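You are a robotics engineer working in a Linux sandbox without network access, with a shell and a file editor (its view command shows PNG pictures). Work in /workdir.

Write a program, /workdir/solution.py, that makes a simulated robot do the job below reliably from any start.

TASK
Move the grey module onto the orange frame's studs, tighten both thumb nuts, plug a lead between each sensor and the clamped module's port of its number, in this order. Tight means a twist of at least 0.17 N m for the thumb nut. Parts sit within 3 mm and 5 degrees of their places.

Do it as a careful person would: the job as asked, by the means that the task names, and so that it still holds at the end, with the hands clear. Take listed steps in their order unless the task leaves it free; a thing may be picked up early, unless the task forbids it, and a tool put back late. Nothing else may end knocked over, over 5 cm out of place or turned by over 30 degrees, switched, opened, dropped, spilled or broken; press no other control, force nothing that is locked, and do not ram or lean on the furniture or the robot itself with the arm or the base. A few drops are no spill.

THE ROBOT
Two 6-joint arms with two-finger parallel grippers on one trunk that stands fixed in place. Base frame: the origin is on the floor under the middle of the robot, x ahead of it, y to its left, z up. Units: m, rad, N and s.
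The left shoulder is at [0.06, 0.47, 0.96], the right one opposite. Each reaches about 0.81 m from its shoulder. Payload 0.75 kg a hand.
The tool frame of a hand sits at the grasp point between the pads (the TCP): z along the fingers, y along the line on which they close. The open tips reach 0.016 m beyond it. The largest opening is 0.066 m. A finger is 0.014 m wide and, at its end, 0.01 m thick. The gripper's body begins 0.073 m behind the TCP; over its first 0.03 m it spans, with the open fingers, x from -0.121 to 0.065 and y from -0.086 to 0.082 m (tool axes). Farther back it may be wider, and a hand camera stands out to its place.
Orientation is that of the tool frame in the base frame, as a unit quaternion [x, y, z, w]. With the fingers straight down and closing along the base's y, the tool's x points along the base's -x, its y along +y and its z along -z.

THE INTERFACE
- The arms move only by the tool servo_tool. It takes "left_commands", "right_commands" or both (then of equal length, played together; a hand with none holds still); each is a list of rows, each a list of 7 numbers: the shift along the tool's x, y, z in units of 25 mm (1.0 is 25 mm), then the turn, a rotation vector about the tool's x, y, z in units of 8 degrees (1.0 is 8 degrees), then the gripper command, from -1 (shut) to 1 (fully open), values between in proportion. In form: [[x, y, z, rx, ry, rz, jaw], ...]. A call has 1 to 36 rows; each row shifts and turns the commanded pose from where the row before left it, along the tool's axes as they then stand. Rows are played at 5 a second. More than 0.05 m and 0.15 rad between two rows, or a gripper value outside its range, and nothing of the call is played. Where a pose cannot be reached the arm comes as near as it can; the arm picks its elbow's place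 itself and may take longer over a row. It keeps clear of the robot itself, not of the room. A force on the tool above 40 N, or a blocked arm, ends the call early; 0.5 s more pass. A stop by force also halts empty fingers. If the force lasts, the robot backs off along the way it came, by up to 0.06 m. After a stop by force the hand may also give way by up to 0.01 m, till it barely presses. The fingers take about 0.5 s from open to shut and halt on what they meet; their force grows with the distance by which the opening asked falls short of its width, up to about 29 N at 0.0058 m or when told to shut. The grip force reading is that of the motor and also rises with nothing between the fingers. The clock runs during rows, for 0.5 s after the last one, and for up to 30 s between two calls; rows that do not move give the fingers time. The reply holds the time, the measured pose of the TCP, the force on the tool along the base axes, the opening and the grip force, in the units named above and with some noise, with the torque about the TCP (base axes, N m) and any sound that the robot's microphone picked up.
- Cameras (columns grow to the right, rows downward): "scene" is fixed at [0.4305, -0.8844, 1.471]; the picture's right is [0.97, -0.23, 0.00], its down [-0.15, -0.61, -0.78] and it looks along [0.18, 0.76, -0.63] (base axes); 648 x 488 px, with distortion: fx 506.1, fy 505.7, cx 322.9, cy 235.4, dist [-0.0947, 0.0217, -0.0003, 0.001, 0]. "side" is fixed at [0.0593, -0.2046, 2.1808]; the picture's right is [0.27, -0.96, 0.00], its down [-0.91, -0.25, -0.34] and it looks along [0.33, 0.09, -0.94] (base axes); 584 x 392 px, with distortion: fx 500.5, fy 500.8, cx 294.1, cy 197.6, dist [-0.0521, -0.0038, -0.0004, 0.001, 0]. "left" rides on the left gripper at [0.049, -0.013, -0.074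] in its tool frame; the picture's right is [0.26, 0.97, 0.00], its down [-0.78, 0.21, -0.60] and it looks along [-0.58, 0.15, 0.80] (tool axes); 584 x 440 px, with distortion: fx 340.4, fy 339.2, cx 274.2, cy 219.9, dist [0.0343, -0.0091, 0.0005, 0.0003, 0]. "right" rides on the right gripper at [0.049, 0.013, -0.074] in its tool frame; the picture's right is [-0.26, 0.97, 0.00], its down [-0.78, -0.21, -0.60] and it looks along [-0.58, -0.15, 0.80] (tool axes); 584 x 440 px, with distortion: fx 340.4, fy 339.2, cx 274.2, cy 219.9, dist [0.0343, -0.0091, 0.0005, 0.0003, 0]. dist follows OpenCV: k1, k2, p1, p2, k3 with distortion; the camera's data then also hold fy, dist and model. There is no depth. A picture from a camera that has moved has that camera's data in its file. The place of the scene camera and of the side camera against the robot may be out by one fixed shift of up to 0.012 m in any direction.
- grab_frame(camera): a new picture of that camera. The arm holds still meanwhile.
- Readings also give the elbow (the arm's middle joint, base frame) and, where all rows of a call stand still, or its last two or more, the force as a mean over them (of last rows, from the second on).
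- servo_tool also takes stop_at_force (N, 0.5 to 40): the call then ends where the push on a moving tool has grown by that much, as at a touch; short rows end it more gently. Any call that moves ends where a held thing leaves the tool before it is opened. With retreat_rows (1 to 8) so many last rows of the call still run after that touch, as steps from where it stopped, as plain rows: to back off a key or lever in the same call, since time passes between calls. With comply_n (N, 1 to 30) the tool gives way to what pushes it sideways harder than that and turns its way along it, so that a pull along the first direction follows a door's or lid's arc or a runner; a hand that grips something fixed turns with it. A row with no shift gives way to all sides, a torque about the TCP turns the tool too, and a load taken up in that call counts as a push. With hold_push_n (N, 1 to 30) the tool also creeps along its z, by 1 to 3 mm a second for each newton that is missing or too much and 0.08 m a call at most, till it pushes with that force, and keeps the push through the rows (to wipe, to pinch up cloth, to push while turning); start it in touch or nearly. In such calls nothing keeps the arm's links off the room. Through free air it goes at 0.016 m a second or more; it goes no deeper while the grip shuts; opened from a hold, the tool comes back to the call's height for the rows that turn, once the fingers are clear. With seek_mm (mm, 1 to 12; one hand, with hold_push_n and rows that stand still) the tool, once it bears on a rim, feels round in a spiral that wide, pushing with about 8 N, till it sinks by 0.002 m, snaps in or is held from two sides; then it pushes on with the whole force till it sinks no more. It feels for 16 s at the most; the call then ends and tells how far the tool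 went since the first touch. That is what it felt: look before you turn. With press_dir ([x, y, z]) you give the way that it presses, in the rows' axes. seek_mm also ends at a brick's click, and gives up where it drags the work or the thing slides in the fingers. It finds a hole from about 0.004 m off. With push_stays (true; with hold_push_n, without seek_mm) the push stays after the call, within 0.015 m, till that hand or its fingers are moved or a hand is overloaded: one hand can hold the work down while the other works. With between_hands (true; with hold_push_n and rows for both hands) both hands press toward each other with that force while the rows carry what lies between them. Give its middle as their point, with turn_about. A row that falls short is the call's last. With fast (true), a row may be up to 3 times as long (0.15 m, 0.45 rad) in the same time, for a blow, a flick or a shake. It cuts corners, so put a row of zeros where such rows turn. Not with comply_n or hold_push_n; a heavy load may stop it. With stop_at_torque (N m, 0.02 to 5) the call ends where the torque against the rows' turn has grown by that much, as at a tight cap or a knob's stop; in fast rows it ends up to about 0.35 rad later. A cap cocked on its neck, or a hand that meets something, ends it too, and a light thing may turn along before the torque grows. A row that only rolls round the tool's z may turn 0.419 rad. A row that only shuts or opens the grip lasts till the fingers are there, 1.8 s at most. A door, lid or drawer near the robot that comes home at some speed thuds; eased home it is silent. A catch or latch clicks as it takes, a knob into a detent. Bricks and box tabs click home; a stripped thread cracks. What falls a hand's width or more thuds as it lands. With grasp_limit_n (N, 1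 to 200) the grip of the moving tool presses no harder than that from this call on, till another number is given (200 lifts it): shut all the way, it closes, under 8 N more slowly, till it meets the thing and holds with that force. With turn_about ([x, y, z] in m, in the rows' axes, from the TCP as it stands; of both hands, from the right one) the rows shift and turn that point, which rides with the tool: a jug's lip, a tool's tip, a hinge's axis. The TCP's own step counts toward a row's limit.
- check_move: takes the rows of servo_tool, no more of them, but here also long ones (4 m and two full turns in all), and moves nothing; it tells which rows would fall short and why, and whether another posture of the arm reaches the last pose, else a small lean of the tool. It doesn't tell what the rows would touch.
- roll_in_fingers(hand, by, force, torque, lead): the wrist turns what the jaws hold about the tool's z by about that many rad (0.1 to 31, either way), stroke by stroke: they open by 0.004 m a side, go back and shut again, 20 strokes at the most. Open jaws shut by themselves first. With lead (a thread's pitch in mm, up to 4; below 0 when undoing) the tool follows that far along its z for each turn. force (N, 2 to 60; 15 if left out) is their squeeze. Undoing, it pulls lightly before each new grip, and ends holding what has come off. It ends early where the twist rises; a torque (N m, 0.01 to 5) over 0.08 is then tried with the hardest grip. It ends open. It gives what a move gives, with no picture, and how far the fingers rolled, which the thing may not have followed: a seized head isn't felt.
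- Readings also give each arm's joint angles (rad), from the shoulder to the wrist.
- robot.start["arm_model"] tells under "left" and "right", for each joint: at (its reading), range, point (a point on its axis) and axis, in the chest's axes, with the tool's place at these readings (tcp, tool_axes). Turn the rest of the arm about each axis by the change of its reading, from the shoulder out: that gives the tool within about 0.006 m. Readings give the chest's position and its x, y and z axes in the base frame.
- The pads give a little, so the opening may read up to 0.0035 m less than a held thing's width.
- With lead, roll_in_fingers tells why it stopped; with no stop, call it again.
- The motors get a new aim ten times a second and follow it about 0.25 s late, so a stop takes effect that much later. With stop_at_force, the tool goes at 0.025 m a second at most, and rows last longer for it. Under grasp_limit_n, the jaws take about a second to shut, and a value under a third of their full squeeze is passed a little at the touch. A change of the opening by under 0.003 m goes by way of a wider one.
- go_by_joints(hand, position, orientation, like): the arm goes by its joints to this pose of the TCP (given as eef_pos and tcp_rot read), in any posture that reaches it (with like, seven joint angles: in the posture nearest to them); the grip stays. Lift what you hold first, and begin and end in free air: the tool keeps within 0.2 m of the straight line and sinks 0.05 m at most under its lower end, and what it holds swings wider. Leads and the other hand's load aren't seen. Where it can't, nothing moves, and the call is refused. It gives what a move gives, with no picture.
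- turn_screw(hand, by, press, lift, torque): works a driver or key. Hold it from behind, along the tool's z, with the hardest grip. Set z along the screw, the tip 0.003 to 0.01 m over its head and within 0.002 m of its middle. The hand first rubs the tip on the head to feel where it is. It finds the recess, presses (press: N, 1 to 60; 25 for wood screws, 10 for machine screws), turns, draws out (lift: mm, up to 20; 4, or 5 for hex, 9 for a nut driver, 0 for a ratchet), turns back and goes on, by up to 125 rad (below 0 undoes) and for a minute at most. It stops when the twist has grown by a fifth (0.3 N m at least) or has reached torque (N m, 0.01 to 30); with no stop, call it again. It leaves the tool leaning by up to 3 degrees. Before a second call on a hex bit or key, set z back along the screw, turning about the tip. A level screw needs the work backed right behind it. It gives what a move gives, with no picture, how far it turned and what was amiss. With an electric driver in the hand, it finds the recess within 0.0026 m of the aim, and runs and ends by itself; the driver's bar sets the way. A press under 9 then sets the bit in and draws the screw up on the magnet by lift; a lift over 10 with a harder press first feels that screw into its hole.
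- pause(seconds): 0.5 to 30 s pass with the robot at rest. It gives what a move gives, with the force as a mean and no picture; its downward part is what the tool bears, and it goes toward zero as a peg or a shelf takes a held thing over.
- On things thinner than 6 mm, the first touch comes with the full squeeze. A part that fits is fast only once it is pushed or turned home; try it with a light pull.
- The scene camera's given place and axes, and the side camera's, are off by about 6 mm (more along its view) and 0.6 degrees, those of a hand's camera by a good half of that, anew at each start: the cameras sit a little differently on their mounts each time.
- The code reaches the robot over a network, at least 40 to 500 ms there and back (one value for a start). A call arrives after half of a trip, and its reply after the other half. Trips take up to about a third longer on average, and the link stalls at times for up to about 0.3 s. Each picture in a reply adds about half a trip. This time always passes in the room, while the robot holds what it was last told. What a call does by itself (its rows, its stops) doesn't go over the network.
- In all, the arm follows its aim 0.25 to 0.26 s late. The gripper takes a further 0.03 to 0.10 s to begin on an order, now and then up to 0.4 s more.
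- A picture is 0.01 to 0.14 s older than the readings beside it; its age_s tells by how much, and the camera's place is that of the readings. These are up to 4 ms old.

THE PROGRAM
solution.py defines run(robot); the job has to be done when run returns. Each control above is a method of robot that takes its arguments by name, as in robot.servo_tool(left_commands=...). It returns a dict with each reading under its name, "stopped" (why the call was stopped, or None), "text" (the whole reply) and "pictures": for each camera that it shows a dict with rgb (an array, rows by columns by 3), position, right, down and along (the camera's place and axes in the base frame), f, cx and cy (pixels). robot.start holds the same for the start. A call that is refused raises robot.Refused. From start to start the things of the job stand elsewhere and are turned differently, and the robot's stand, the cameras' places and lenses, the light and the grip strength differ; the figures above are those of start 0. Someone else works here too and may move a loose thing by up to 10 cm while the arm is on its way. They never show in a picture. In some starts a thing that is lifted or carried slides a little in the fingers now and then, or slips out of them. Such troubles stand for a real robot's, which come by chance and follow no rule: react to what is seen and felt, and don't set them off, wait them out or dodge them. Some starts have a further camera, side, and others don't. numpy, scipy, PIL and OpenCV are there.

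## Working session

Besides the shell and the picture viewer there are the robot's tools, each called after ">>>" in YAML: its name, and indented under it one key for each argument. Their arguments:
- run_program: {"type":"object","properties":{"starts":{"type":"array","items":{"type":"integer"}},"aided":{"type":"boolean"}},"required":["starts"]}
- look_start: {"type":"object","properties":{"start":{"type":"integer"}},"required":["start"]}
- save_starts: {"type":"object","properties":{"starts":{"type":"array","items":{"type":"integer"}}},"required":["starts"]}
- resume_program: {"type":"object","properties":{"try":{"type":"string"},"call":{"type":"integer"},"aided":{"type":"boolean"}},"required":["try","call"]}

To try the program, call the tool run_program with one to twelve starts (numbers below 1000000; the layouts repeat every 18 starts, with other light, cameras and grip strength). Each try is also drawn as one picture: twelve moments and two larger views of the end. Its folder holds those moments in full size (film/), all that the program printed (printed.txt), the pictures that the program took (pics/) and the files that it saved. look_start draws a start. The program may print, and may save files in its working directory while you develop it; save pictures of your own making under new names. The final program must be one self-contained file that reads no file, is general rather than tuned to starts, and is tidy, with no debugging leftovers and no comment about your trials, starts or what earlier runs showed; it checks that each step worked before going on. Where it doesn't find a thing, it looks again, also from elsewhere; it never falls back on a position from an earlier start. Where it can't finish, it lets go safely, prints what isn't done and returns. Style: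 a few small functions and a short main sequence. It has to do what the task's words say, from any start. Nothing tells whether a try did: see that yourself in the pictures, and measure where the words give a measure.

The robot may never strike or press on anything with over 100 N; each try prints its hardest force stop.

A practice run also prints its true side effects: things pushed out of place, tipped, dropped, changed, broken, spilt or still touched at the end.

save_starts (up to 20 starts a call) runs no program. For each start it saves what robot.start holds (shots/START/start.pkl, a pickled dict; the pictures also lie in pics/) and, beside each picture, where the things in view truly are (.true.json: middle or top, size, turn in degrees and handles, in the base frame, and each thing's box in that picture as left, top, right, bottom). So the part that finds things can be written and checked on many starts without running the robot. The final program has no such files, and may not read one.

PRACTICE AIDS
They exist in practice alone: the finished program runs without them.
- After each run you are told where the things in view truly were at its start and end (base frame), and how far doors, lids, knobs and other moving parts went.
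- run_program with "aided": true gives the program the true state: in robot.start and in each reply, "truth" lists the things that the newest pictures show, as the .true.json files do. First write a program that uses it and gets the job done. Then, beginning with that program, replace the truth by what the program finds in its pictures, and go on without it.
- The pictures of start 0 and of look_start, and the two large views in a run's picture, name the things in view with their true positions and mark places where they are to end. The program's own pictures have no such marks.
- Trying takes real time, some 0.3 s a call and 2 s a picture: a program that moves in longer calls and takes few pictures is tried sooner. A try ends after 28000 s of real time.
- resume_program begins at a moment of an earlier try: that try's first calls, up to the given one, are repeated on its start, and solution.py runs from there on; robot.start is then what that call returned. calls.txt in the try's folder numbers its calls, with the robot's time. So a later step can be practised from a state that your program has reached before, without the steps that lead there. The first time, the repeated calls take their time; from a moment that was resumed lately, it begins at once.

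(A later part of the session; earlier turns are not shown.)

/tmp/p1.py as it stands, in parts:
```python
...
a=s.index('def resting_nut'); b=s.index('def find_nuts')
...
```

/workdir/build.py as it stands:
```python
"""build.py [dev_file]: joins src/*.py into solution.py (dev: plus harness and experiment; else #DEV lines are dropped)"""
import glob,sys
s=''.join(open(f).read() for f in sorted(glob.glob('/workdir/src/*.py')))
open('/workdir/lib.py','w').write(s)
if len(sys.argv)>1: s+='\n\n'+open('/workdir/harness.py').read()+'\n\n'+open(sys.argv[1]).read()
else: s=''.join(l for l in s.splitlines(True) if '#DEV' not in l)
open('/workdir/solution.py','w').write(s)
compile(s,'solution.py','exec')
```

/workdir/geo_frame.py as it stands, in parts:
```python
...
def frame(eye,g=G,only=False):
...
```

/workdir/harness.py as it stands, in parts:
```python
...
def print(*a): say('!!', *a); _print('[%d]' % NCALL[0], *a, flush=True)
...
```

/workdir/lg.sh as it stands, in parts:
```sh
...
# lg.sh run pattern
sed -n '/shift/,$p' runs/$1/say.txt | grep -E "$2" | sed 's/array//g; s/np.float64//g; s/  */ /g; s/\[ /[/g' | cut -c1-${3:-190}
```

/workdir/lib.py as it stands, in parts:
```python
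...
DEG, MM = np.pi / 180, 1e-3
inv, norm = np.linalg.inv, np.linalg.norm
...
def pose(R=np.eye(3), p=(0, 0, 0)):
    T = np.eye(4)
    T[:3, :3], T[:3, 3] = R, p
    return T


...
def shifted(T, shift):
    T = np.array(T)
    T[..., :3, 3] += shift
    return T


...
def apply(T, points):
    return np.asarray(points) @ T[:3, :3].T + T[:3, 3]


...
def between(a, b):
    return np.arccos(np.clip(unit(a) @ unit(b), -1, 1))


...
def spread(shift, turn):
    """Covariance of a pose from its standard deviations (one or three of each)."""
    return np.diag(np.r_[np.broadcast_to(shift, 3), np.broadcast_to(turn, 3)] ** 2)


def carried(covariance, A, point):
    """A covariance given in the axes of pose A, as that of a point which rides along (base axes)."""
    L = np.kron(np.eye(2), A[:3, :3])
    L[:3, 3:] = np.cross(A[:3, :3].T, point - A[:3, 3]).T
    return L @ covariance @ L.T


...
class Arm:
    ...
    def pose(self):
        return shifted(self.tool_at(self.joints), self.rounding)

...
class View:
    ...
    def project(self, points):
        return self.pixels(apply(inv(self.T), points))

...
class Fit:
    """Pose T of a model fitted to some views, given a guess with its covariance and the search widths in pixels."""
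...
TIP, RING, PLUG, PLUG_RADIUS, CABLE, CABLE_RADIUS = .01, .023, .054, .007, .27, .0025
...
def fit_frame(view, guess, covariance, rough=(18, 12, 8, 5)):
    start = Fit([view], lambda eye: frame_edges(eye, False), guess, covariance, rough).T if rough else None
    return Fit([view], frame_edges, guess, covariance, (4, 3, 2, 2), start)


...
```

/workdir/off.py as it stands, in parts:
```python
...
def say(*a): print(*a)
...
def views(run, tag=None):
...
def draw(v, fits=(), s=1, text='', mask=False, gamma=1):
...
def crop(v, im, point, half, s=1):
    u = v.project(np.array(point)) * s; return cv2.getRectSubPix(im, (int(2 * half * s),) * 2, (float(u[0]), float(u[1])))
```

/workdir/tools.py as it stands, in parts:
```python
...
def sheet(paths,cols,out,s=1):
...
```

```bash
cd /workdir; f() { sed 's/array//g; s/np.float64//g; s/  */ /g; s/\[ /[/g' | cut -c1-${1:-210}; }; echo "== 17"; grep -n -E -- '-- (final|sensor|port|pick)|!!|NOT SEATED|unplug|snap|pop' runs/033_start17/say.txt | sed -n '/final/,$p' | f | head -16; echo "== 15"; sed -n '/slipped/,$p' runs/033_start15/say.txt | f | head -40; grep -c 'NOT SEATED' runs/033_start*/say.txt
```

```text
== 17
409:[1098 2564s] -- final
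416:[1119 2615s] NOT SEATED [441.66 11.86 818.76] [('true', ([3.3, 2.1, 0.2]), 3, 'est', 0)]
418:[1124 2646s] -- pick
422:[1137 2670s] unplug 5 [-1.43 -2.91 1.83] [-3.4 15.8 -1.4] 0.0 [('true', ([3.8, 5.2, -4.1]), 1, 'est', 1), ('true', ([3.8, -26.8, -4.1]), 0, 'est', 1)]
423:[1138 2671s] unplug 9 [-1.08 -3.19 2.77] [-21.2 -9.1 2.4] 0.0 [('true', ([3.3, 5.7, -5.4]), 1, 'est', 1), ('true', ([3.3, -26.3, -5.4]), 0, 'est', 1)]
424:[1139 2672s] unplug 13 [-0.13 -2.39 4.68] [-20.9 -8.4 0.5] 0.0 [('true', ([2.2, 4.9, -7.5]), 1, 'est', 2), ('true', ([2.2, -27.1, -7.5]), 0, 'est', 2)]
425:[1140 2673s] unplug 18 [2.45 -0.33 13.64] [-15. -0.6 -5.4] 0.0 [('true', ([-0.8, 2.7, -16.9]), 1, 'est', 2), ('true', ([-0.8, -29.3, -16.9]), 0, 'est', 2)]
426:[1140 2673s] !! fit_lead: the right hand missed the plug
428:[1147 2688s] -- pick
447:[1194 2883s] !! fit_lead: no loose lead is to be seen
449:[1200 2899s] -- pick
468:[1249 3105s] !! fit_lead: no loose lead is to be seen
470:[1255 3120s] -- pick
489:[1311 3362s] !! fit_lead: no loose lead is to be seen
491:[1317 3374s] -- pick
510:[1366 3571s] !! fit_lead: no loose lead is to be seen
== 15
[177 508s] !! fit_nut: a part slipped out of the left hand
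[178 508s] film []
[179 508s] servo_tool {} | stopped in row 1 (left hand): the held thing left the tool; the commanded pose is now the measured one
[184 523s] on stud [0. -2.05 2.43] 13 0.21 []
[187 537s] nut? 0.9 [568.59 359.01 751.41] tilt 90 True [(0.752, 57.0, 90)]
[189 542s] nut? 0.7 [574.99 356.62 743.83] tilt 180 True [(0.752, 57.0, 90)]
[189 542s] move nut left 7.15 tilts [50, -40] [392.57 326.67 756.67]
[195 564s] nut seen [1.11 1.25 2.2 ] 28 0.3 tilt 50
[195 564s] !! fit_nut: the nut is no longer where it was
[196 564s] film []
[202 583s] on stud [-0.13 0.04 2.97] 8 0.13 []
[205 596s] nut? 0.7 [570.48 355.46 743.64] tilt 180 True [(0.752, 57.0, 90)]
[207 602s] nut? 0.64 [570.54 354.2 754.71] tilt 55 True [(0.752, 57.0, 90)]
[207 602s] move nut left 0.68 tilts [-30, 25] [313.8 -0.68 762.61]
[214 621s] nut seen [-0.05 -0.96 0.02] 33 0.45 tilt 30
[214 621s] !! fit_nut: the nut is no longer where it was
[215 621s] film []
[221 638s] on stud [-0.4 -1.73 2.36] 14 0.24 []
[224 650s] nut? 0.82 [568.84 359.33 751.23] tilt 90 True [(0.752, 57.0, 90)]
[226 658s] nut? 0.61 [573.98 355.56 743.55] tilt 180 True [(0.752, 57.0, 90)]
[226 658s] move nut left 7.15 tilts [50, -40] [417.39 333.33 756.67]
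[232 676s] nut seen [-1.06 1.58 1.43] 32 0.34 tilt 50
[232 676s] !! fit_nut: the nut is no longer where it was
[233 676s] film []
[239 694s] on stud [-0.25 0.39 3.75] 4 0.07 []
[242 708s] nut? 0.69 [572.7 359.59 751.36] tilt 90 True [(0.752, 57.0, 90)]
[244 711s] nut? 0.67 [573.55 354.89 743.52] tilt 180 True [(0.752, 57.0, 90)]
[244 711s] move nut left 7.16 tilts [50, -40] [392.58 326.68 756.66]
[251 734s] nut seen [1.36 2.09 1.81] 32 0.34 tilt 50
[251 734s] !! fit_nut: the nut is no longer where it was
[252 734s] film []
[258 752s] on stud [-0.02 0.18 3.31] 8 0.12 []
[261 764s] nut? 0.79 [568.8 359.68 751.12] tilt 90 True [(0.752, 57.0, 90)]
[263 770s] nut? 0.62 [574.14 354.26 743.59] tilt 180 True [(0.752, 57.0, 90)]
[263 770s] move nut left 7.15 tilts [50, -40] [417.39 333.33 756.67]
[268 789s] nut seen [-2.39 2.49 1.2 ] 29 0.32 tilt 50
[268 789s] !! fit_nut: the nut is no longer where it was
[269 789s] film []
[276 801s] !! RESULT the right nut is not tight, and the steps after it are not done 801.4
[276 801s] !! cpu 98
runs/033_start0/say.txt:0
runs/033_start10/say.txt:0
runs/033_start12/say.txt:0
runs/033_start13/say.txt:0
runs/033_start14/say.txt:1
runs/033_start15/say.txt:0
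runs/033_start17/say.txt:1
runs/033_start2/say.txt:0
runs/033_start5/say.txt:5
runs/033_start6/say.txt:2
runs/033_start7/say.txt:0
runs/033_start8/say.txt:0
```

```bash
cd /workdir; cat src/64_nuts.py | sed -n 1,175p
```

```text
# ---------------------------------------------------------------- the thumb nuts

NUT_BALLS, NUT_OPENING, THREAD, PITCH, TWIST = np.array([[0, 0, .013, .012]]), .04, .006, .001, .17
NUT_BOX, NUT_TILTS = ((-.011, -.011, 0), (.011, .011, NUT_HEIGHT)), np.array([0, 10, 20, 25, 30, 35, 40, 45]) * DEG


def nut_grip(azimuth, tilt):
    """Pose of a tool that holds a nut, from the nut's foot."""
    R = leaning(azimuth, tilt)
    return pose(R, .015 * Z - R @ [.0027, 0, .009])


def azimuth_of(T):
    return heading(np.cross(T[:3, 1], Z))


def facing(grip, azimuth):
    """A grip on a round part, turned about the part's axis to this azimuth."""
    return flat(0, 0, 0, azimuth - azimuth_of(grip)) @ grip


def place_nuts(job, nuts):
    """Notes the poses of the loose nuts."""
    job.nuts = nuts
    job.room.clear('nut')
    for k, nut in enumerate(nuts):
        job.room.put(('nut', k), nut, *NUT_BOX)
        job.room.open_up(head(nut))


def arcs(arm, foot, tilt, lifts, margin=2 * MM):
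    """Runs of azimuths, clockwise, at which the open hand can stand round a nut."""
    azimuths = heading(foot - arm.shoulder) + np.arange(170, -171, -5) * DEG
    qs = np.array([arm.joints_for(shifted([nut_grip(a, tilt) for a in azimuths], foot + lift * Z)) for lift in lifts])
    good = (arm.slack(qs).min(0) > .04) & (qs[..., 2].min(0) > .7)
    good &= np.min([arm.clearance(q, NUT_OPENING, True) for q in qs], 0) > margin
    good[1:] &= np.abs(np.diff(qs, axis=1)).max((0, 2)) < .3
    return [np.array([a for a, _ in run]) for ok, run in itertools.groupby(zip(azimuths, good), lambda x: x[1]) if ok]


def stroke(arm, foot, tilt):
    """Azimuths of the longest stroke that turns a nut with this tilt."""
    return max(arcs(arm, foot, tilt, (0, .012)), key=len, default=[])


def stud_foot(job, arm):
    """Where a tight nut stands on the stud of this arm's side."""
    return apply(job.room.frame, STUDS[job.arms.index(arm)] * [1, 1, 0] + (SEAT[2, 3] + FLANGE[2]) * Z)


def loose_nuts(job, view, point, half):
    """Poses of the nuts that a view shows on the table or the plate near a point, but not on a stud."""
    room, eye, found = job.room, view.T[:3, 3], []
    taken = [stud_foot(job, arm) + (NUT_HEAD + THREAD / 2) * Z for arm in job.arms]

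    def is_new(p):
        return all(between(p - eye, q - eye) * norm(q - eye) > .011 for q in taken)

    for z in (room.table, room.frame[2, 3] + .002):
        found += [resting_nut(view, p, z) for p in brass_spots(view, z, point, half)
                  if is_new(p) and -.002 < room.solid(p, skip='nut') < .021 and room.distance(p + .006 * Z) > -.05]
    nuts = []
    for merit, nut in sorted(found, key=lambda nut: -nut[0]):
        say('  nut?', round(merit, 2), head(nut) * 1000, 'tilt', round(between(nut[:3, 2], Z) / DEG), is_new(head(nut)), nut_truth(head(nut)))  #DEV
        if merit > .4 and is_new(head(nut)):
            nuts.append(nut)
            taken.append(head(nut))
    return nuts


def locate_nut(job, taker):
    """Finds a loose nut, and puts it first among them."""
    for attempt, point in enumerate([*job.room.take_falls(), *map(head, job.nuts), *search_places(job)]):
        found = loose_nuts(job, overview(job, taker, point, .3, attempt), point, .25)
        for p in sorted(map(head, found), key=lambda p: norm(p - taker.shoulder)):
            close = loose_nuts(job, overview(job, taker, p, .17, attempt, 42 * DEG), p, .1)
            if any(norm(p - head(nut)) < .015 for nut in close):
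                close.sort(key=lambda nut: norm(p - head(nut)))
                for nut in found + job.nuts:
                    close += [nut] * all(norm(head(nut) - head(other)) > .02 for other in close)
                return place_nuts(job, close)
        place_nuts(job, [nut for nut in job.nuts if norm(head(nut) - point) > .01])
    raise Trouble('no loose nut is to be seen')


def nut_in(view, guess, covariance):
    """Fit of a nut near a guessed pose."""
    steps = [0 * Z] + [.005 * s * axis for axis in np.eye(3) for s in (1, -1)]
    fits = [Fit([view], nut_edges, guess, covariance, (12, 8, 6, 4), shifted(guess, step)) for step in steps]
    return max(fits, key=lambda fit: fit.support)


def held_nut(arm, grip):
    """The grip on a nut as the hand's own camera shows it."""
    guess = arm.pose @ inv(grip)
    fit = nut_in(look(arm), guess, carried(spread([.003, .0015, .003], [.01, .06, .01]), arm.pose, guess[:3, 3]))
    say('held nut', mmdeg(gap(inv(arm.pose) @ fit.T, inv(grip))), int(fit.support), round(fit.share, 2), arm.width)  #DEV
    return inv(fit.T) @ arm.pose if fit.share > .4 else grip


def nut_approach(job, arm, tilts):
    """A pose to take the first of the loose nuts with, if it stands, at one of these tilts (the best first); or None."""
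    nuts, foot = job.nuts, job.nuts[0][:3, 3]
    place_nuts(job, nuts[1:])
    choices = [(min(len(run), 6) - k, shifted(nut_grip(run[len(run) // 2], tilt), foot))
               for k, tilt in enumerate(tilts) for run in arcs(arm, foot, tilt, (0, .02, .045), 3.5 * MM)]
    place_nuts(job, nuts)
    return max(choices, key=lambda choice: choice[0])[1] if choices and nuts[0][2, 2] > .9 else None


def pick_nut(job, arm, T):
    """Takes up the first of the loose nuts at a pose of the tool."""
    nut = job.nuts[0]
    park(arm.other)
    arm.grip(NUT_OPENING)
    arm.move(shifted(T, .045 * Z))
    arm.settle(shifted(T, .03 * Z), within=2 * MM, tries=3)
    fit = nut_in(look(arm), nut, spread([.003, .003, .002], [.01, .01, .05]))
    say('nut seen', (head(fit.T) - head(nut)) * 1000, int(fit.support), round(fit.share, 2), 'tilt', round(between(T[:3, 2], -Z) / DEG))  #DEV
    if fit.share < .55:
        raise Trouble('the nut is no longer where it was')
    step = head(fit.T) - head(nut)
    arm.slide(shifted(T, step))
    if arm.settle(shifted(T, step), within=1.5 * MM, tries=5) < 4 * MM:
        arm.grip(0., grasp_limit_n=200)
    if not NUT_HEIGHT - .003 < arm.width < 2 * NUT_RADIUS + .005:
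        raise Trouble('the %s hand missed the nut' % arm.hand)
    place_nuts(job, job.nuts[1:])
    arm.carry(NUT_BALLS, inv(shifted(nut, step)) @ arm.pose)
    arm.slide(shifted(arm.pose, .03 * Z))


def nut_hold(nut, turn, tilt, roll):
    """Pose of a tool that holds a resting nut by its head; with no turn the fingers lean toward the neck."""
    R = leaning(heading(-nut[:3, 2]) + turn * DEG, tilt * DEG, roll * DEG)
    return pose(R, head(nut) + max(.011 - rest_height(nut), 0) * Z - R @ [.0027, 0, .009])


def nut_rests(job, taker, nut):
    """Poses in which a nut may be set down, and how far each is from one that the taker can use.

    A toppled nut can be turned next if a hand can lean far enough toward its neck."""
    x, rests, costs = job.room.frame[0, 3], [], []
    spots = [((x - .14, 0), 0), ((x - .14, .07), .5), ((x - .05, .33), .2 if taker is job.left else 2), (head(nut)[:2], 3)]
    for (spot, cost), turn, tilt in itertools.product(spots, np.arange(0, 360, 15) * DEG, (0, 90, -90, 180)):
        R, spot = about(2, turn) @ about(0, tilt * DEG), np.r_[spot, job.room.table]
        if job.room.solid(spot + .02 * Z) > .019:
            rests.append(pose(R, spot + rest_height(R) * Z - NUT_HEAD * R[:, 2]))
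            costs.append(cost + {0: 0, 180: 10}.get(tilt, 4))
    onward = np.min([arm.descent_costs([nut_hold(rest, 0, *lean) for rest in rests], NUT_OPENING)
                     for arm in job.arms for lean in ((35, 180), (55, 0))], 0)
    rests = np.array(rests)
    return rests, costs + np.minimum(onward, 5) * (rests[:, 2, 2] < .5)


def nut_moves(arm, nut, rests, needs):
    """The ways (cost, arm, where to take it, where to let go) in which an arm can set a nut down anew."""
    leans = np.array(list(itertools.product(range(0, 360, 15), (0, 10, 20, 30, 35, 40, 50, 55, 60), (0, 180))))
    holds = np.array([nut_hold(nut, *lean) for lean in leans])
    skews = np.abs(holds[:, :3, 1] @ nut[:3, 2])
    costs = arm.descent_costs(holds, NUT_OPENING) + .6 * (leans[:, 1] * DEG) ** 2 + 2 * skews + 10 * (skews > .3)
    for T, cost in zip(holds[costs < costs.min() + 4], costs[costs < costs.min() + 4]):
        held = inv(T) @ nut
        ends = rests @ inv(pose(axes_along(held[:3, 2] * [1, 0, 1] + 1e-6 * X, Y), head(held)) @ pose(p=-NUT_HEAD * Z))
        tilts = np.arccos(np.clip(-ends[:, 2, 2], -1, 1))
        ends, total = ends[tilts < 1.06], (cost + needs + .6 * tilts ** 2)[tilts < 1.06]
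        total += arm.descent_costs(ends, NUT_OPENING) + .1 * np.abs(arm.joints_for(ends) - arm.joints_for(T)).sum(1)
        if total.min(initial=np.inf) < np.inf:
            yield total.min(), arm, T, ends[total.argmin()]


def move_nut(job, taker):
    """Sets the first of the loose nuts down anew: a step toward standing upright within the taker's reach."""
```

```bash
cd /workdir; cat src/55_find.py | sed -n 1,190p | grep -n -A28 -E '^def (resting_nut|nut_merit|fit_nut_in|find_nuts|nut_in)' | head -120; grep -n '^def \|^class ' src/55_find.py src/40_parts.py src/30_see.py
```

```text
78:def nut_merit(view, nut, brass, near):
79-    """How well a nut explains the brass in a region: it covers it, its edges show, and its face is plain."""
80-    eye, covered = view.T[:3, 3], nut_shadow(view, nut)[near]
81-    overlap = (covered & brass[near]).sum() / max((covered | brass[near]).sum(), 1)
82-    size = MM * view.focal[0] / norm(head(nut) - eye)
83-    shown = match_edges(view, inv(view.T) @ nut, nut_edges(apply(inv(nut), eye)), max(1.3 * size, 1.5))[3]
84-    face = view.sample(view.channels[..., 0], apply(nut, overhead(view, NUT_HEIGHT, (0, 0), .007, .001)))[0]
85-    rough = np.hypot(*np.gradient(face / (face.mean() + .1))).mean() * max(unit(eye - head(nut)) @ nut[:3, 2], 0)
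86-    return overlap + .5 * shown.sum() / max(len(shown), 30) - 2 * rough - .5
87-
88-
89:def resting_nut(view, point, z):
90-    """(Merit, pose) of a nut seen toward a point, which stands, leans, lies or stands on its head at height z."""
91-    eye, found = view.T[:3, 3], []
92-    reaches = np.maximum(np.array([5, 3.5, 2.4]) * MM * view.focal[0] / norm(point - eye), 3)
93-    brass, near = brass_near(view, point)
94-    for tilt, step in ((0, 360), (180, 360), (55, 20), (90, 20)):
95-        for yaw in range(0, 360, step):
96-            T = pose(about(2, yaw * DEG) @ about(1, tilt * DEG))
97-            centre = eye + (point - eye) * (z + rest_height(T) - eye[2]) / (point[2] - eye[2])
98-            T = shifted(T, centre - apply(T, .0125 * Z))
99-            covariance = carried(spread([.003, .003, .0015], [.01, .01, .15]), pose(p=centre), T[:3, 3])
100-            T = Fit([view], nut_edges, T, covariance, reaches).T
101-            found.append((nut_merit(view, T, brass, near) + .08 * (tilt == 0), T))
102-    global FOUND; FOUND = found  #DEV
103-    return max(found, key=lambda nut: nut[0])
104-
105-
106-def brass_spots(view, z, centre, half):
107-    """Points near the centre at which a view shows something like a nut that rests at height z."""
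108-    grid = overhead(view, z + NUT_HEAD, centre[:2], half + .025, .0015)
109-    found = matches(*view.sample(2 * yellow(view, .15, .12) - 1, grid), grid, nut_pattern, .024, np.zeros(1), 4, .02)
110-    return [T[:3, 3] for score, T in found if score > .6]
111-
112-
113-def plug_pattern(x, y):
114-    """A plug seen from the side, from the end of its boot; the layers are brightness and yellowness."""
115-    body, ring, tip = inside(x - .019, y, .0105, .0055), inside(x - .0375, y, .0055, .0055), inside(x - .049, y, .004, .003)
116-    beside = inside(x - .019, np.abs(y) - .011, .011, .002) | inside(x - .052, np.abs(y) - .008, .005, .002)
117-    cable = inside(x + .007, y, .006, .0025)
src/55_find.py:6:def best_fit(views, model, guesses, covariance, reaches=(8, 5, 3, 2)):
src/55_find.py:10:def contrast(view, grid, size):
src/55_find.py:19:def module_pattern(x, y):
src/55_find.py:27:def find_module(view, z, centre, half):
src/55_find.py:42:def yellow(view, vivid=.45, bright=.2):
src/55_find.py:47:def nut_pattern(x, y):
src/55_find.py:52:def head(nut):
src/55_find.py:56:def rest_height(nut):
src/55_find.py:62:def nut_shadow(view, nut):
src/55_find.py:71:def brass_near(view, point):
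src/55_find.py:78:def nut_merit(view, nut, brass, near):
src/55_find.py:89:def resting_nut(view, point, z):
src/55_find.py:106:def brass_spots(view, z, centre, half):
src/55_find.py:113:def plug_pattern(x, y):
src/55_find.py:121:def find_plugs(view, plane, half, yaws, covariance, count=10):
src/55_find.py:135:def cable_end_pattern(x, y):
src/55_find.py:139:def edge_scores(view, E, poses, width=1.3 * MM):
src/55_find.py:148:def fit_plugs(view, guesses, covariance, count):
src/55_find.py:159:def cable_ends(view, near, half):
src/55_find.py:167:def find_free_plug(view, near, half):
src/55_find.py:182:def digit_scores(view, frame):
src/40_parts.py:22:def frame_edges(eye, fine=True):
src/40_parts.py:31:def module_edges(eye):
src/40_parts.py:40:def nut_edges(eye):
src/40_parts.py:51:def plug_edges(eye):
src/40_parts.py:66:def finger_edges(width):
src/40_parts.py:76:def finger_hulls(width):
src/40_parts.py:87:class Room:
src/30_see.py:8:class View:
src/30_see.py:55:def edge_points(points, along, outward, channel, sign):
src/30_see.py:62:def segment(a, b, outward, channel, sign, n):
src/30_see.py:67:def circle(centre, radius, channel, sign, n=16):
src/30_see.py:72:def arc(z, radius, eye, near, channel, sign, n=16, centre=(0, 0)):
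src/30_see.py:79:def rectangle(centre, hx, hy, channel, sign, nx=4, ny=4):
src/30_see.py:85:def outline(low, high, eye, channel, sign, counts, bevel=0., foot=True):
src/30_see.py:100:def flanks(r0, r1, z0, z1, eye, channel, sign, n=4, centre=(0, 0)):
src/30_see.py:108:def unhidden(E, eye, boxes, inset=1.5 * MM):
src/30_see.py:120:def match_edges(view, C, E, reach):
src/30_see.py:150:class Fit:
```

```bash
cd /workdir; cat > t38.py <<'E'
from off import *
V=[v for v in views('033_start15') if 183<v.e['n']<235]
ims=[]
for v in V:
    t=[t for t in v.e['truth'] if 'nut' in t['name'] and t['centre'][0]>.55 and t['centre'][1]>.3]
    p=np.array([.570,.356,.752])
    if (inv(v.T)@np.r_[p,1])[2]>0 and (0<v.project(p)).all() and (v.project(p)<(584,440)).all():
        im=draw(v,s=3,gamma=.8); c=crop(v,im,p,55,3); cv2.putText(c,str(v.e['n']),(5,20),0,.6,(0,255,255),2); ims.append(c)
sheet(ims,4,'v/a.png',1)
E
python3 t38.py
cat > t39.py <<'E'
from off import *
import sys
ims=[]
for run,socket,lo,hi in (('033_start6',[.44495,-.06416,.81887],1001,1036),('033_start17',[.44166,.01186,.81876],1098,1120)):
  socket=np.array(socket)
  for v in [v for v in views(run,'final') if lo<=v.e['n']<=hi]:
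    home = pose(p=socket - TIP * Z)
    fits = [Fit([v], plug_edges, shifted(home, rise * Z), spread([.001, .001, .002], .015), (5, 4, 3, 3)) for rise in (0, .005)]
    fit = max(fits, key=lambda fit: fit.support)
    t='%d a%.2f s%d sh%.2f z%.1f'%(v.e['n'],between(v.T[:3, 3] - socket, Z), fit.support , fit.share ,(fit.T[2, 3] - home[2, 3])*1000); print(run,v.e['hand'],t)
    im=draw(v,[(plug_edges,fit.T)],s=2,gamma=.8); c=crop(v,im,socket+.02*Z,75,2); cv2.putText(c,t,(5,20),0,.5,(0,255,255),1); ims.append(c)
sheet(ims,5,'v/b.png',1)
E
python3 t39.py
```

```text
033_start6 right 1005 a0.50 s18 sh0.59 z0.5
033_start6 right 1008 a0.31 s35 sh0.63 z-0.3
033_start6 right 1011 a0.76 s40 sh0.59 z3.7
033_start6 right 1014 a0.76 s32 sh0.50 z-1.0
033_start6 right 1017 a0.61 s36 sh0.58 z4.5
033_start6 right 1020 a0.61 s26 sh0.41 z0.3
033_start6 right 1023 a0.61 s35 sh0.56 z-0.2
033_start6 left 1028 a0.80 s58 sh0.80 z4.2
033_start6 left 1032 a0.61 s45 sh0.69 z5.2
033_start6 left 1035 a0.60 s45 sh0.68 z5.8
033_start17 right 1102 a0.59 s44 sh0.68 z4.7
033_start17 right 1105 a0.82 s55 sh0.75 z3.6
033_start17 right 1108 a0.61 s48 sh0.66 z5.3
033_start17 left 1112 a0.60 s52 sh0.74 z4.6
033_start17 left 1116 a0.60 s40 sh0.63 z6.6
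033_start17 left 1119 a0.60 s40 sh0.62 z6.3
```

View /workdir/v/a.png

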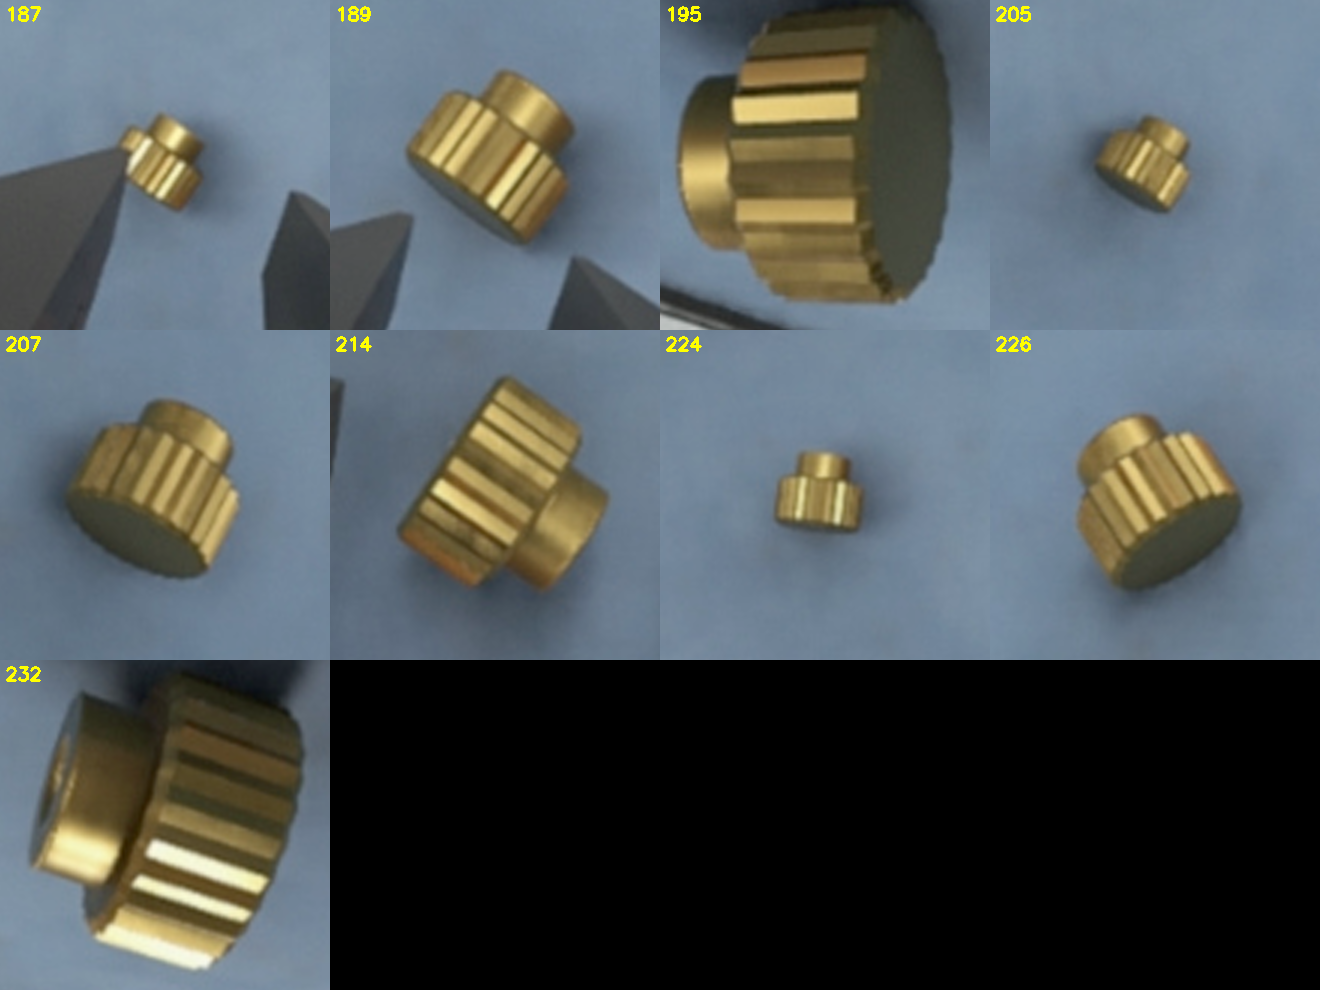

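View /workdir/v/b.png

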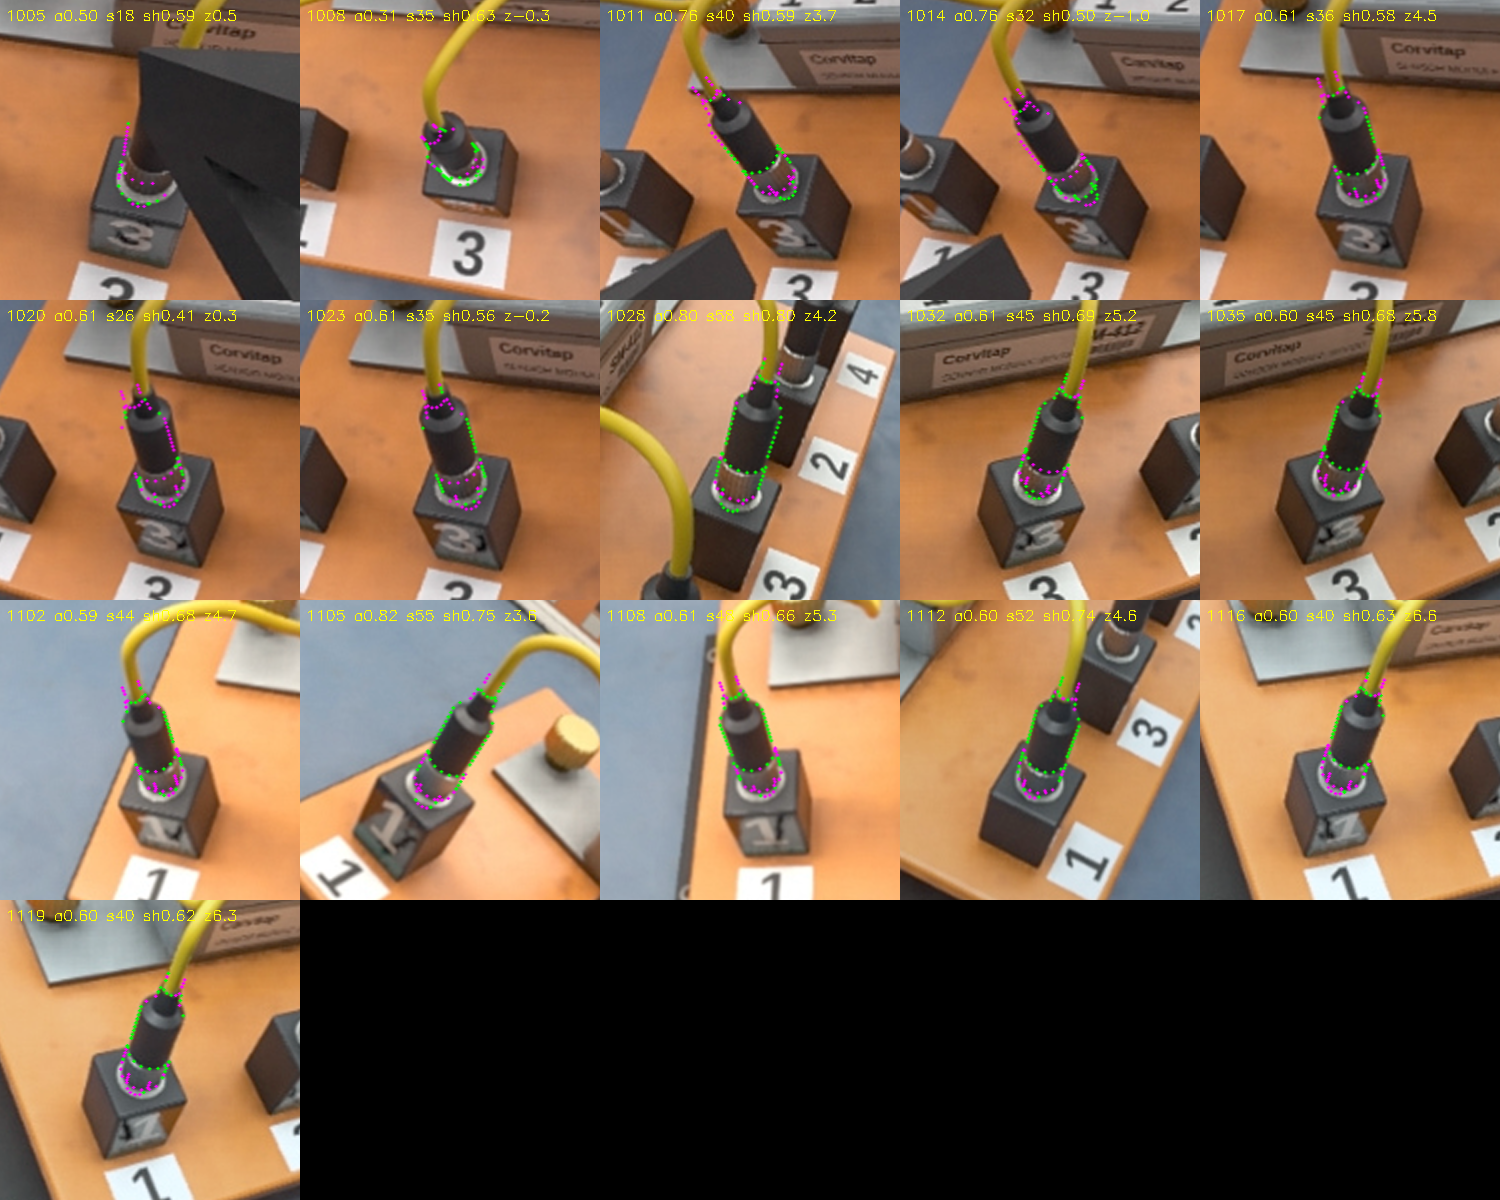

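```bash
cd /workdir; python3 - <<'E'
import glob,os,re,time
for s in (5,0):
    T={}
    for l in open('runs/033_start%d/say.txt'%s):
        m=re.match(r'\[(\d+) (\d+)s\]',l)
        if m: T[int(m[1])]=int(m[2])
    P=sorted((int(os.path.basename(p).split('_')[0]),os.path.getmtime(p)) for p in glob.glob('runs/033_start%d/pics/*.png'%s))
    t0=P[0][1]
    for n,t in P[::max(1,len(P)//14)]:
        k=min(T,key=lambda k:abs(k-n)); print(s,n,T[k],round((t-t0)/60,1))
E
cat > t40.py <<'E'
from off import *
import re,sys
for s in map(int,sys.argv[1:]):
    run='033_start%d'%s
    pecks=[(int(m[1]),np.array(m[2].split(),float)) for l in open('runs/%s/say.txt'%run) if (m:=re.match(r'\[(\d+) .*peck .* at \[(.*)\] True',l))]
    V=[v for v in views(run) if v.e['tag'] in('sensor','port')]
    for n,at in pecks:
        W=[v for v in V if n-22<v.e['n']<n]
        if not W: continue
        v=W[-1]; frame=v.e['frame']; tip=apply(v.e['pose'],[0,0,0])-.035*Z
        fit = fit_frame(v, frame, carried(spread(1.5 * MM, .3 * DEG), v.T, frame[:3, 3]), (8,5))
        d=(apply(fit.T@inv(frame),tip)-tip)*1000
        print(s,v.e['tag'],n,'at',at,'anchor',d,int(fit.support),round(fit.share,2))
E
python3 t40.py 0 6 10 12
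```

```text
5 0 0 0.0
5 409 924 0.0
5 819 1673 0.0
5 1138 2360 0.0
5 1497 2793 0.0
5 1835 3506 0.0
5 2172 4325 0.0
5 2512 4882 0.0
5 2849 5496 0.0
5 3174 6226 0.0
5 3543 6956 0.0
5 3871 7658 0.0
5 4107 8494 0.0
5 4334 9112 0.0
5 4593 9879 0.0
0 0 0 0.0
0 43 174 0.0
0 135 401 0.0
0 212 667 0.0
0 296 977 0.0
0 378 1219 0.0
0 471 1582 0.0
0 550 1846 0.0
0 634 2050 0.0
0 716 2238 0.0
0 794 2449 0.0
0 875 2669 0.0
0 963 2860 0.0
0 1048 3067 0.0
0 sensor 604 at [0.21 1.17 0.66] anchor [0.3  0.2  0.74] 20 0.42
0 port 644 at [-0.1   0.67 -1.35] anchor [ 0. -0.  0.] 0 0.0
0 sensor 721 at [-0.3   0.62 -0.51] anchor [-0.07  1.12 -0.01] 57 0.41
0 port 761 at [ 0.14  0.43 -1.98] anchor [0. 0. 0.] 0 0.0
0 sensor 846 at [-0.1   1.51  0.61] anchor [0.41 0.81 0.19] 38 0.4
0 port 900 at [-0.09  0.64 -2.06] anchor [0. 0. 0.] 0 0.0
0 sensor 981 at [ 0.21  1.27 -0.78] anchor [-0.45  0.93 -0.85] 70 0.37
0 port 1021 at [-0.21 -0.26 -2.4 ] anchor [ 0.66 -0.06 -0.87] 14 0.27
6 sensor 584 at [0.61 0.74 0.66] anchor [0.28 0.18 1.12] 25 0.7
6 port 628 at [ 0.35  0.16 -0.62] anchor [0. 0. 0.] 0 0.0
6 sensor 701 at [0.38 0.5  0.  ] anchor [ 0.29  0.36 -0.13] 53 0.43
6 port 741 at [ 0.5   1.45 -1.04] anchor [0. 0. 0.] 0 0.0
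6 sensor 822 at [1.17 0.71 1.76] anchor [0.19 0.11 0.52] 36 0.4
6 port 866 at [ 1.01 -0.14 -1.45] anchor [ 0.2  -0.01 -0.43] 11 0.26
6 sensor 947 at [-0.41 -0.44 -0.43] anchor [-0.4   0.57 -0.02] 69 0.37
6 port 996 at [ 0.29  0.21 -0.04] anchor [ 0.   -0.12 -0.4 ] 1 0.02
6 sensor 1753 at [-0.18  1.14 -0.01] anchor [ 0.12  0.52 -0.5 ] 72 0.38
10 sensor 362 at [0.54 0.57 1.65] anchor [0.71 0.47 1.5 ] 26 0.61
10 port 400 at [1.01 0.52 0.56] anchor [0. 0. 0.] 0 0.0
10 sensor 477 at [0.1  0.19 0.16] anchor [-0.12  0.6   0.68] 60 0.49
10 sensor 593 at [-0.19  0.74  0.95] anchor [-0.09  0.77  0.81] 45 0.39
10 port 639 at [-0.43  0.72 -0.57] anchor [ 0.09 -0.03 -0.42] 14 0.33
10 sensor 726 at [0.37 0.69 1.23] anchor [-0.25  0.19  1.3 ] 41 0.43
10 port 767 at [-0.74  0.53 -0.91] anchor [ 0.19 -0.06 -0.77] 11 0.19
10 sensor 845 at [-0.48  0.57  0.33] anchor [-0.07  0.31  0.12] 81 0.37
10 port 885 at [-0.95  0.72 -1.04] anchor [ 0.21  0.02 -0.33] 22 0.26
12 sensor 644 at [0.96 0.1  0.69] anchor [0.92 0.12 0.8 ] 20 0.8
12 port 694 at [ 0.44 -1.36 -0.88] anchor [0. 0. 0.] 0 0.0
12 sensor 785 at [0.08 0.17 0.01] anchor [ 0.31  0.7  -0.26] 51 0.43
12 port 829 at [ 1.28 -0.57 -0.87] anchor [0. 0. 0.] 0 0.0
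12 sensor 912 at [ 0.16 -0.18  1.65] anchor [ 0.49 -0.28  0.35] 19 0.27
12 port 955 at [ 0.84 -0.58 -0.11] anchor [0. 0. 0.] 0 0.0
```

```bash
cd /workdir; f() { sed 's/array//g; s/np.float64//g; s/  */ /g; s/\[ /[/g' | cut -c1-${1:-200}; }; echo "== 12"; awk -F'[][ ]' '$2>=478 && $2<=590' runs/033_start12/say.txt | grep -v -E 'course|hanging|draw|film' | f | head -40; echo "== 7"; awk -F'[][ ]' '$2>=735 && $2<=880' runs/033_start7/say.txt | grep -v -E 'course|hanging|draw|film|\] plugs \[\] \[\]' | f | head -40
```

```text
== 12
[480 1373s] plugs [[452.0, -325.0, 748.0], [412.0, -324.0, 748.0]] []
[483 1384s] plugs [[540.0, -328.0, 748.0], [500.0, -327.0, 748.0]] []
[486 1398s] plugs [[678.0, -202.0, 748.0], [716.0, -211.0, 748.0]] []
[496 1416s] servo_tool {'grasp_limit_n': 200} | stopped in row 1 (right hand): the force on the tool passed its limit at 40 N (the readings are from after the stop); the commanded pose is now the meas
[496 1416s] pinched 0.0238 [1.98 -0.39 -2.11]
[508 1455s] plugs [[541.0, -350.0, 748.0], [490.0, -347.0, 748.0], [507.0, -325.0, 747.0]] [(2.71), (3.71)]
[514 1464s] plug seen [1. 0.2 0.1 -0.9 0.1 0.1] 64 0.84 tilt 0
[519 1469s] servo_tool {} | stopped in row 1 (right hand): the force on the tool passed its limit at 40 N (the readings are from after the stop); the commanded pose is now the measured one
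[520 1470s] UNSETTLED right [-5.19 -0.61 -12.71] 0.0015 5
[520 1470s] !! fit_lead: the right hand missed the plug
[526 1480s] -- pick
[529 1487s] plugs [[543.0, -350.0, 748.0], [507.0, -325.0, 748.0], [490.0, -346.0, 748.0]] [(3.72), (3.31)]
[534 1494s] plug seen [-2. 0.7 0.5 -0.5 0.1 3.3] 57 0.75 tilt 9
[541 1505s] !! fit_lead: the right hand missed the plug
[547 1516s] -- pick
[550 1524s] plugs [[502.0, -321.0, 748.0], [546.0, -351.0, 748.0], [680.0, -200.0, 747.0]] [(2.51), (3.73)]
[556 1537s] plug seen [-0.6 0.4 -0.1 -0.6 0. 0.5] 61 0.8 tilt 0
[561 1542s] servo_tool {} | stopped in row 1 (right hand): the force on the tool passed its limit at 43 N (the readings are from after the stop); the commanded pose is now the measured one
[562 1544s] UNSETTLED right [-5.41 2.67 -12.28] 0.0015 5
[562 1544s] !! fit_lead: the right hand missed the plug
[568 1553s] -- pick
[571 1561s] plugs [[545.0, -351.0, 748.0], [486.0, -342.0, 748.0], [508.0, -324.0, 748.0], [525.0, -357.0, 748.0]] [(4.09)]
[575 1566s] plug seen [0.5 1. 0.2 -0.6 -0. 0.1] 61 0.78 tilt 0
[586 1592s] -- pinch
== 7
[735 1800s] servo_tool {} | heard: snap
[735 1800s] push 8 [0.03 -0.23 0.3 ] [0. 1.1 11. ]
[735 1800s] peck [0. 0.] at [0.03 -0.23 0.3 ] True
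[740 1808s] -- pick
[743 1813s] plugs [[673.0, -179.0, 745.0], [710.0, -163.0, 745.0]] []
[745 1817s] plugs [[674.0, -179.0, 746.0], [712.0, -164.0, 746.0]] []
[752 1840s] plugs [[674.0, -180.0, 746.0]] []
[792 2006s] !! fit_lead: no loose lead is to be seen
[798 2020s] -- pick
[801 2029s] plugs [[673.0, -178.0, 745.0], [711.0, -163.0, 745.0]] []
[804 2043s] plugs [[710.0, -164.0, 746.0], [673.0, -179.0, 746.0]] []
[812 2073s] plugs [[675.0, -180.0, 746.0]] []
[822 2091s] pinched 0.0031 [0.18 1.97 1.49]
[841 2156s] plugs [[367.0, -279.0, 746.0], [355.0, -297.0, 746.0]] [(2.51)]
[846 2166s] plug seen [-0.4 -0.2 0.5 -0.6 -0.3 0.1] 58 0.77 tilt 0
[852 2173s] servo_tool {} | stopped in row 1 (right hand): the force on the tool passed its limit at 40 N (the readings are from after the stop); the commanded pose is now the measured one
[852 2173s] UNSETTLED right [-4.41 -0.76 -5.15] 0.0015 5
[852 2173s] !! fit_lead: the right hand missed the plug
[858 2185s] -- pick
[861 2194s] plugs [[367.0, -276.0, 746.0], [354.0, -298.0, 746.0]] [(3.27)]
[867 2209s] plug seen [1.2 0.8 0.2 -0.4 -0.2 -1.4] 63 0.83 tilt 0
[878 2237s] -- pinch
```

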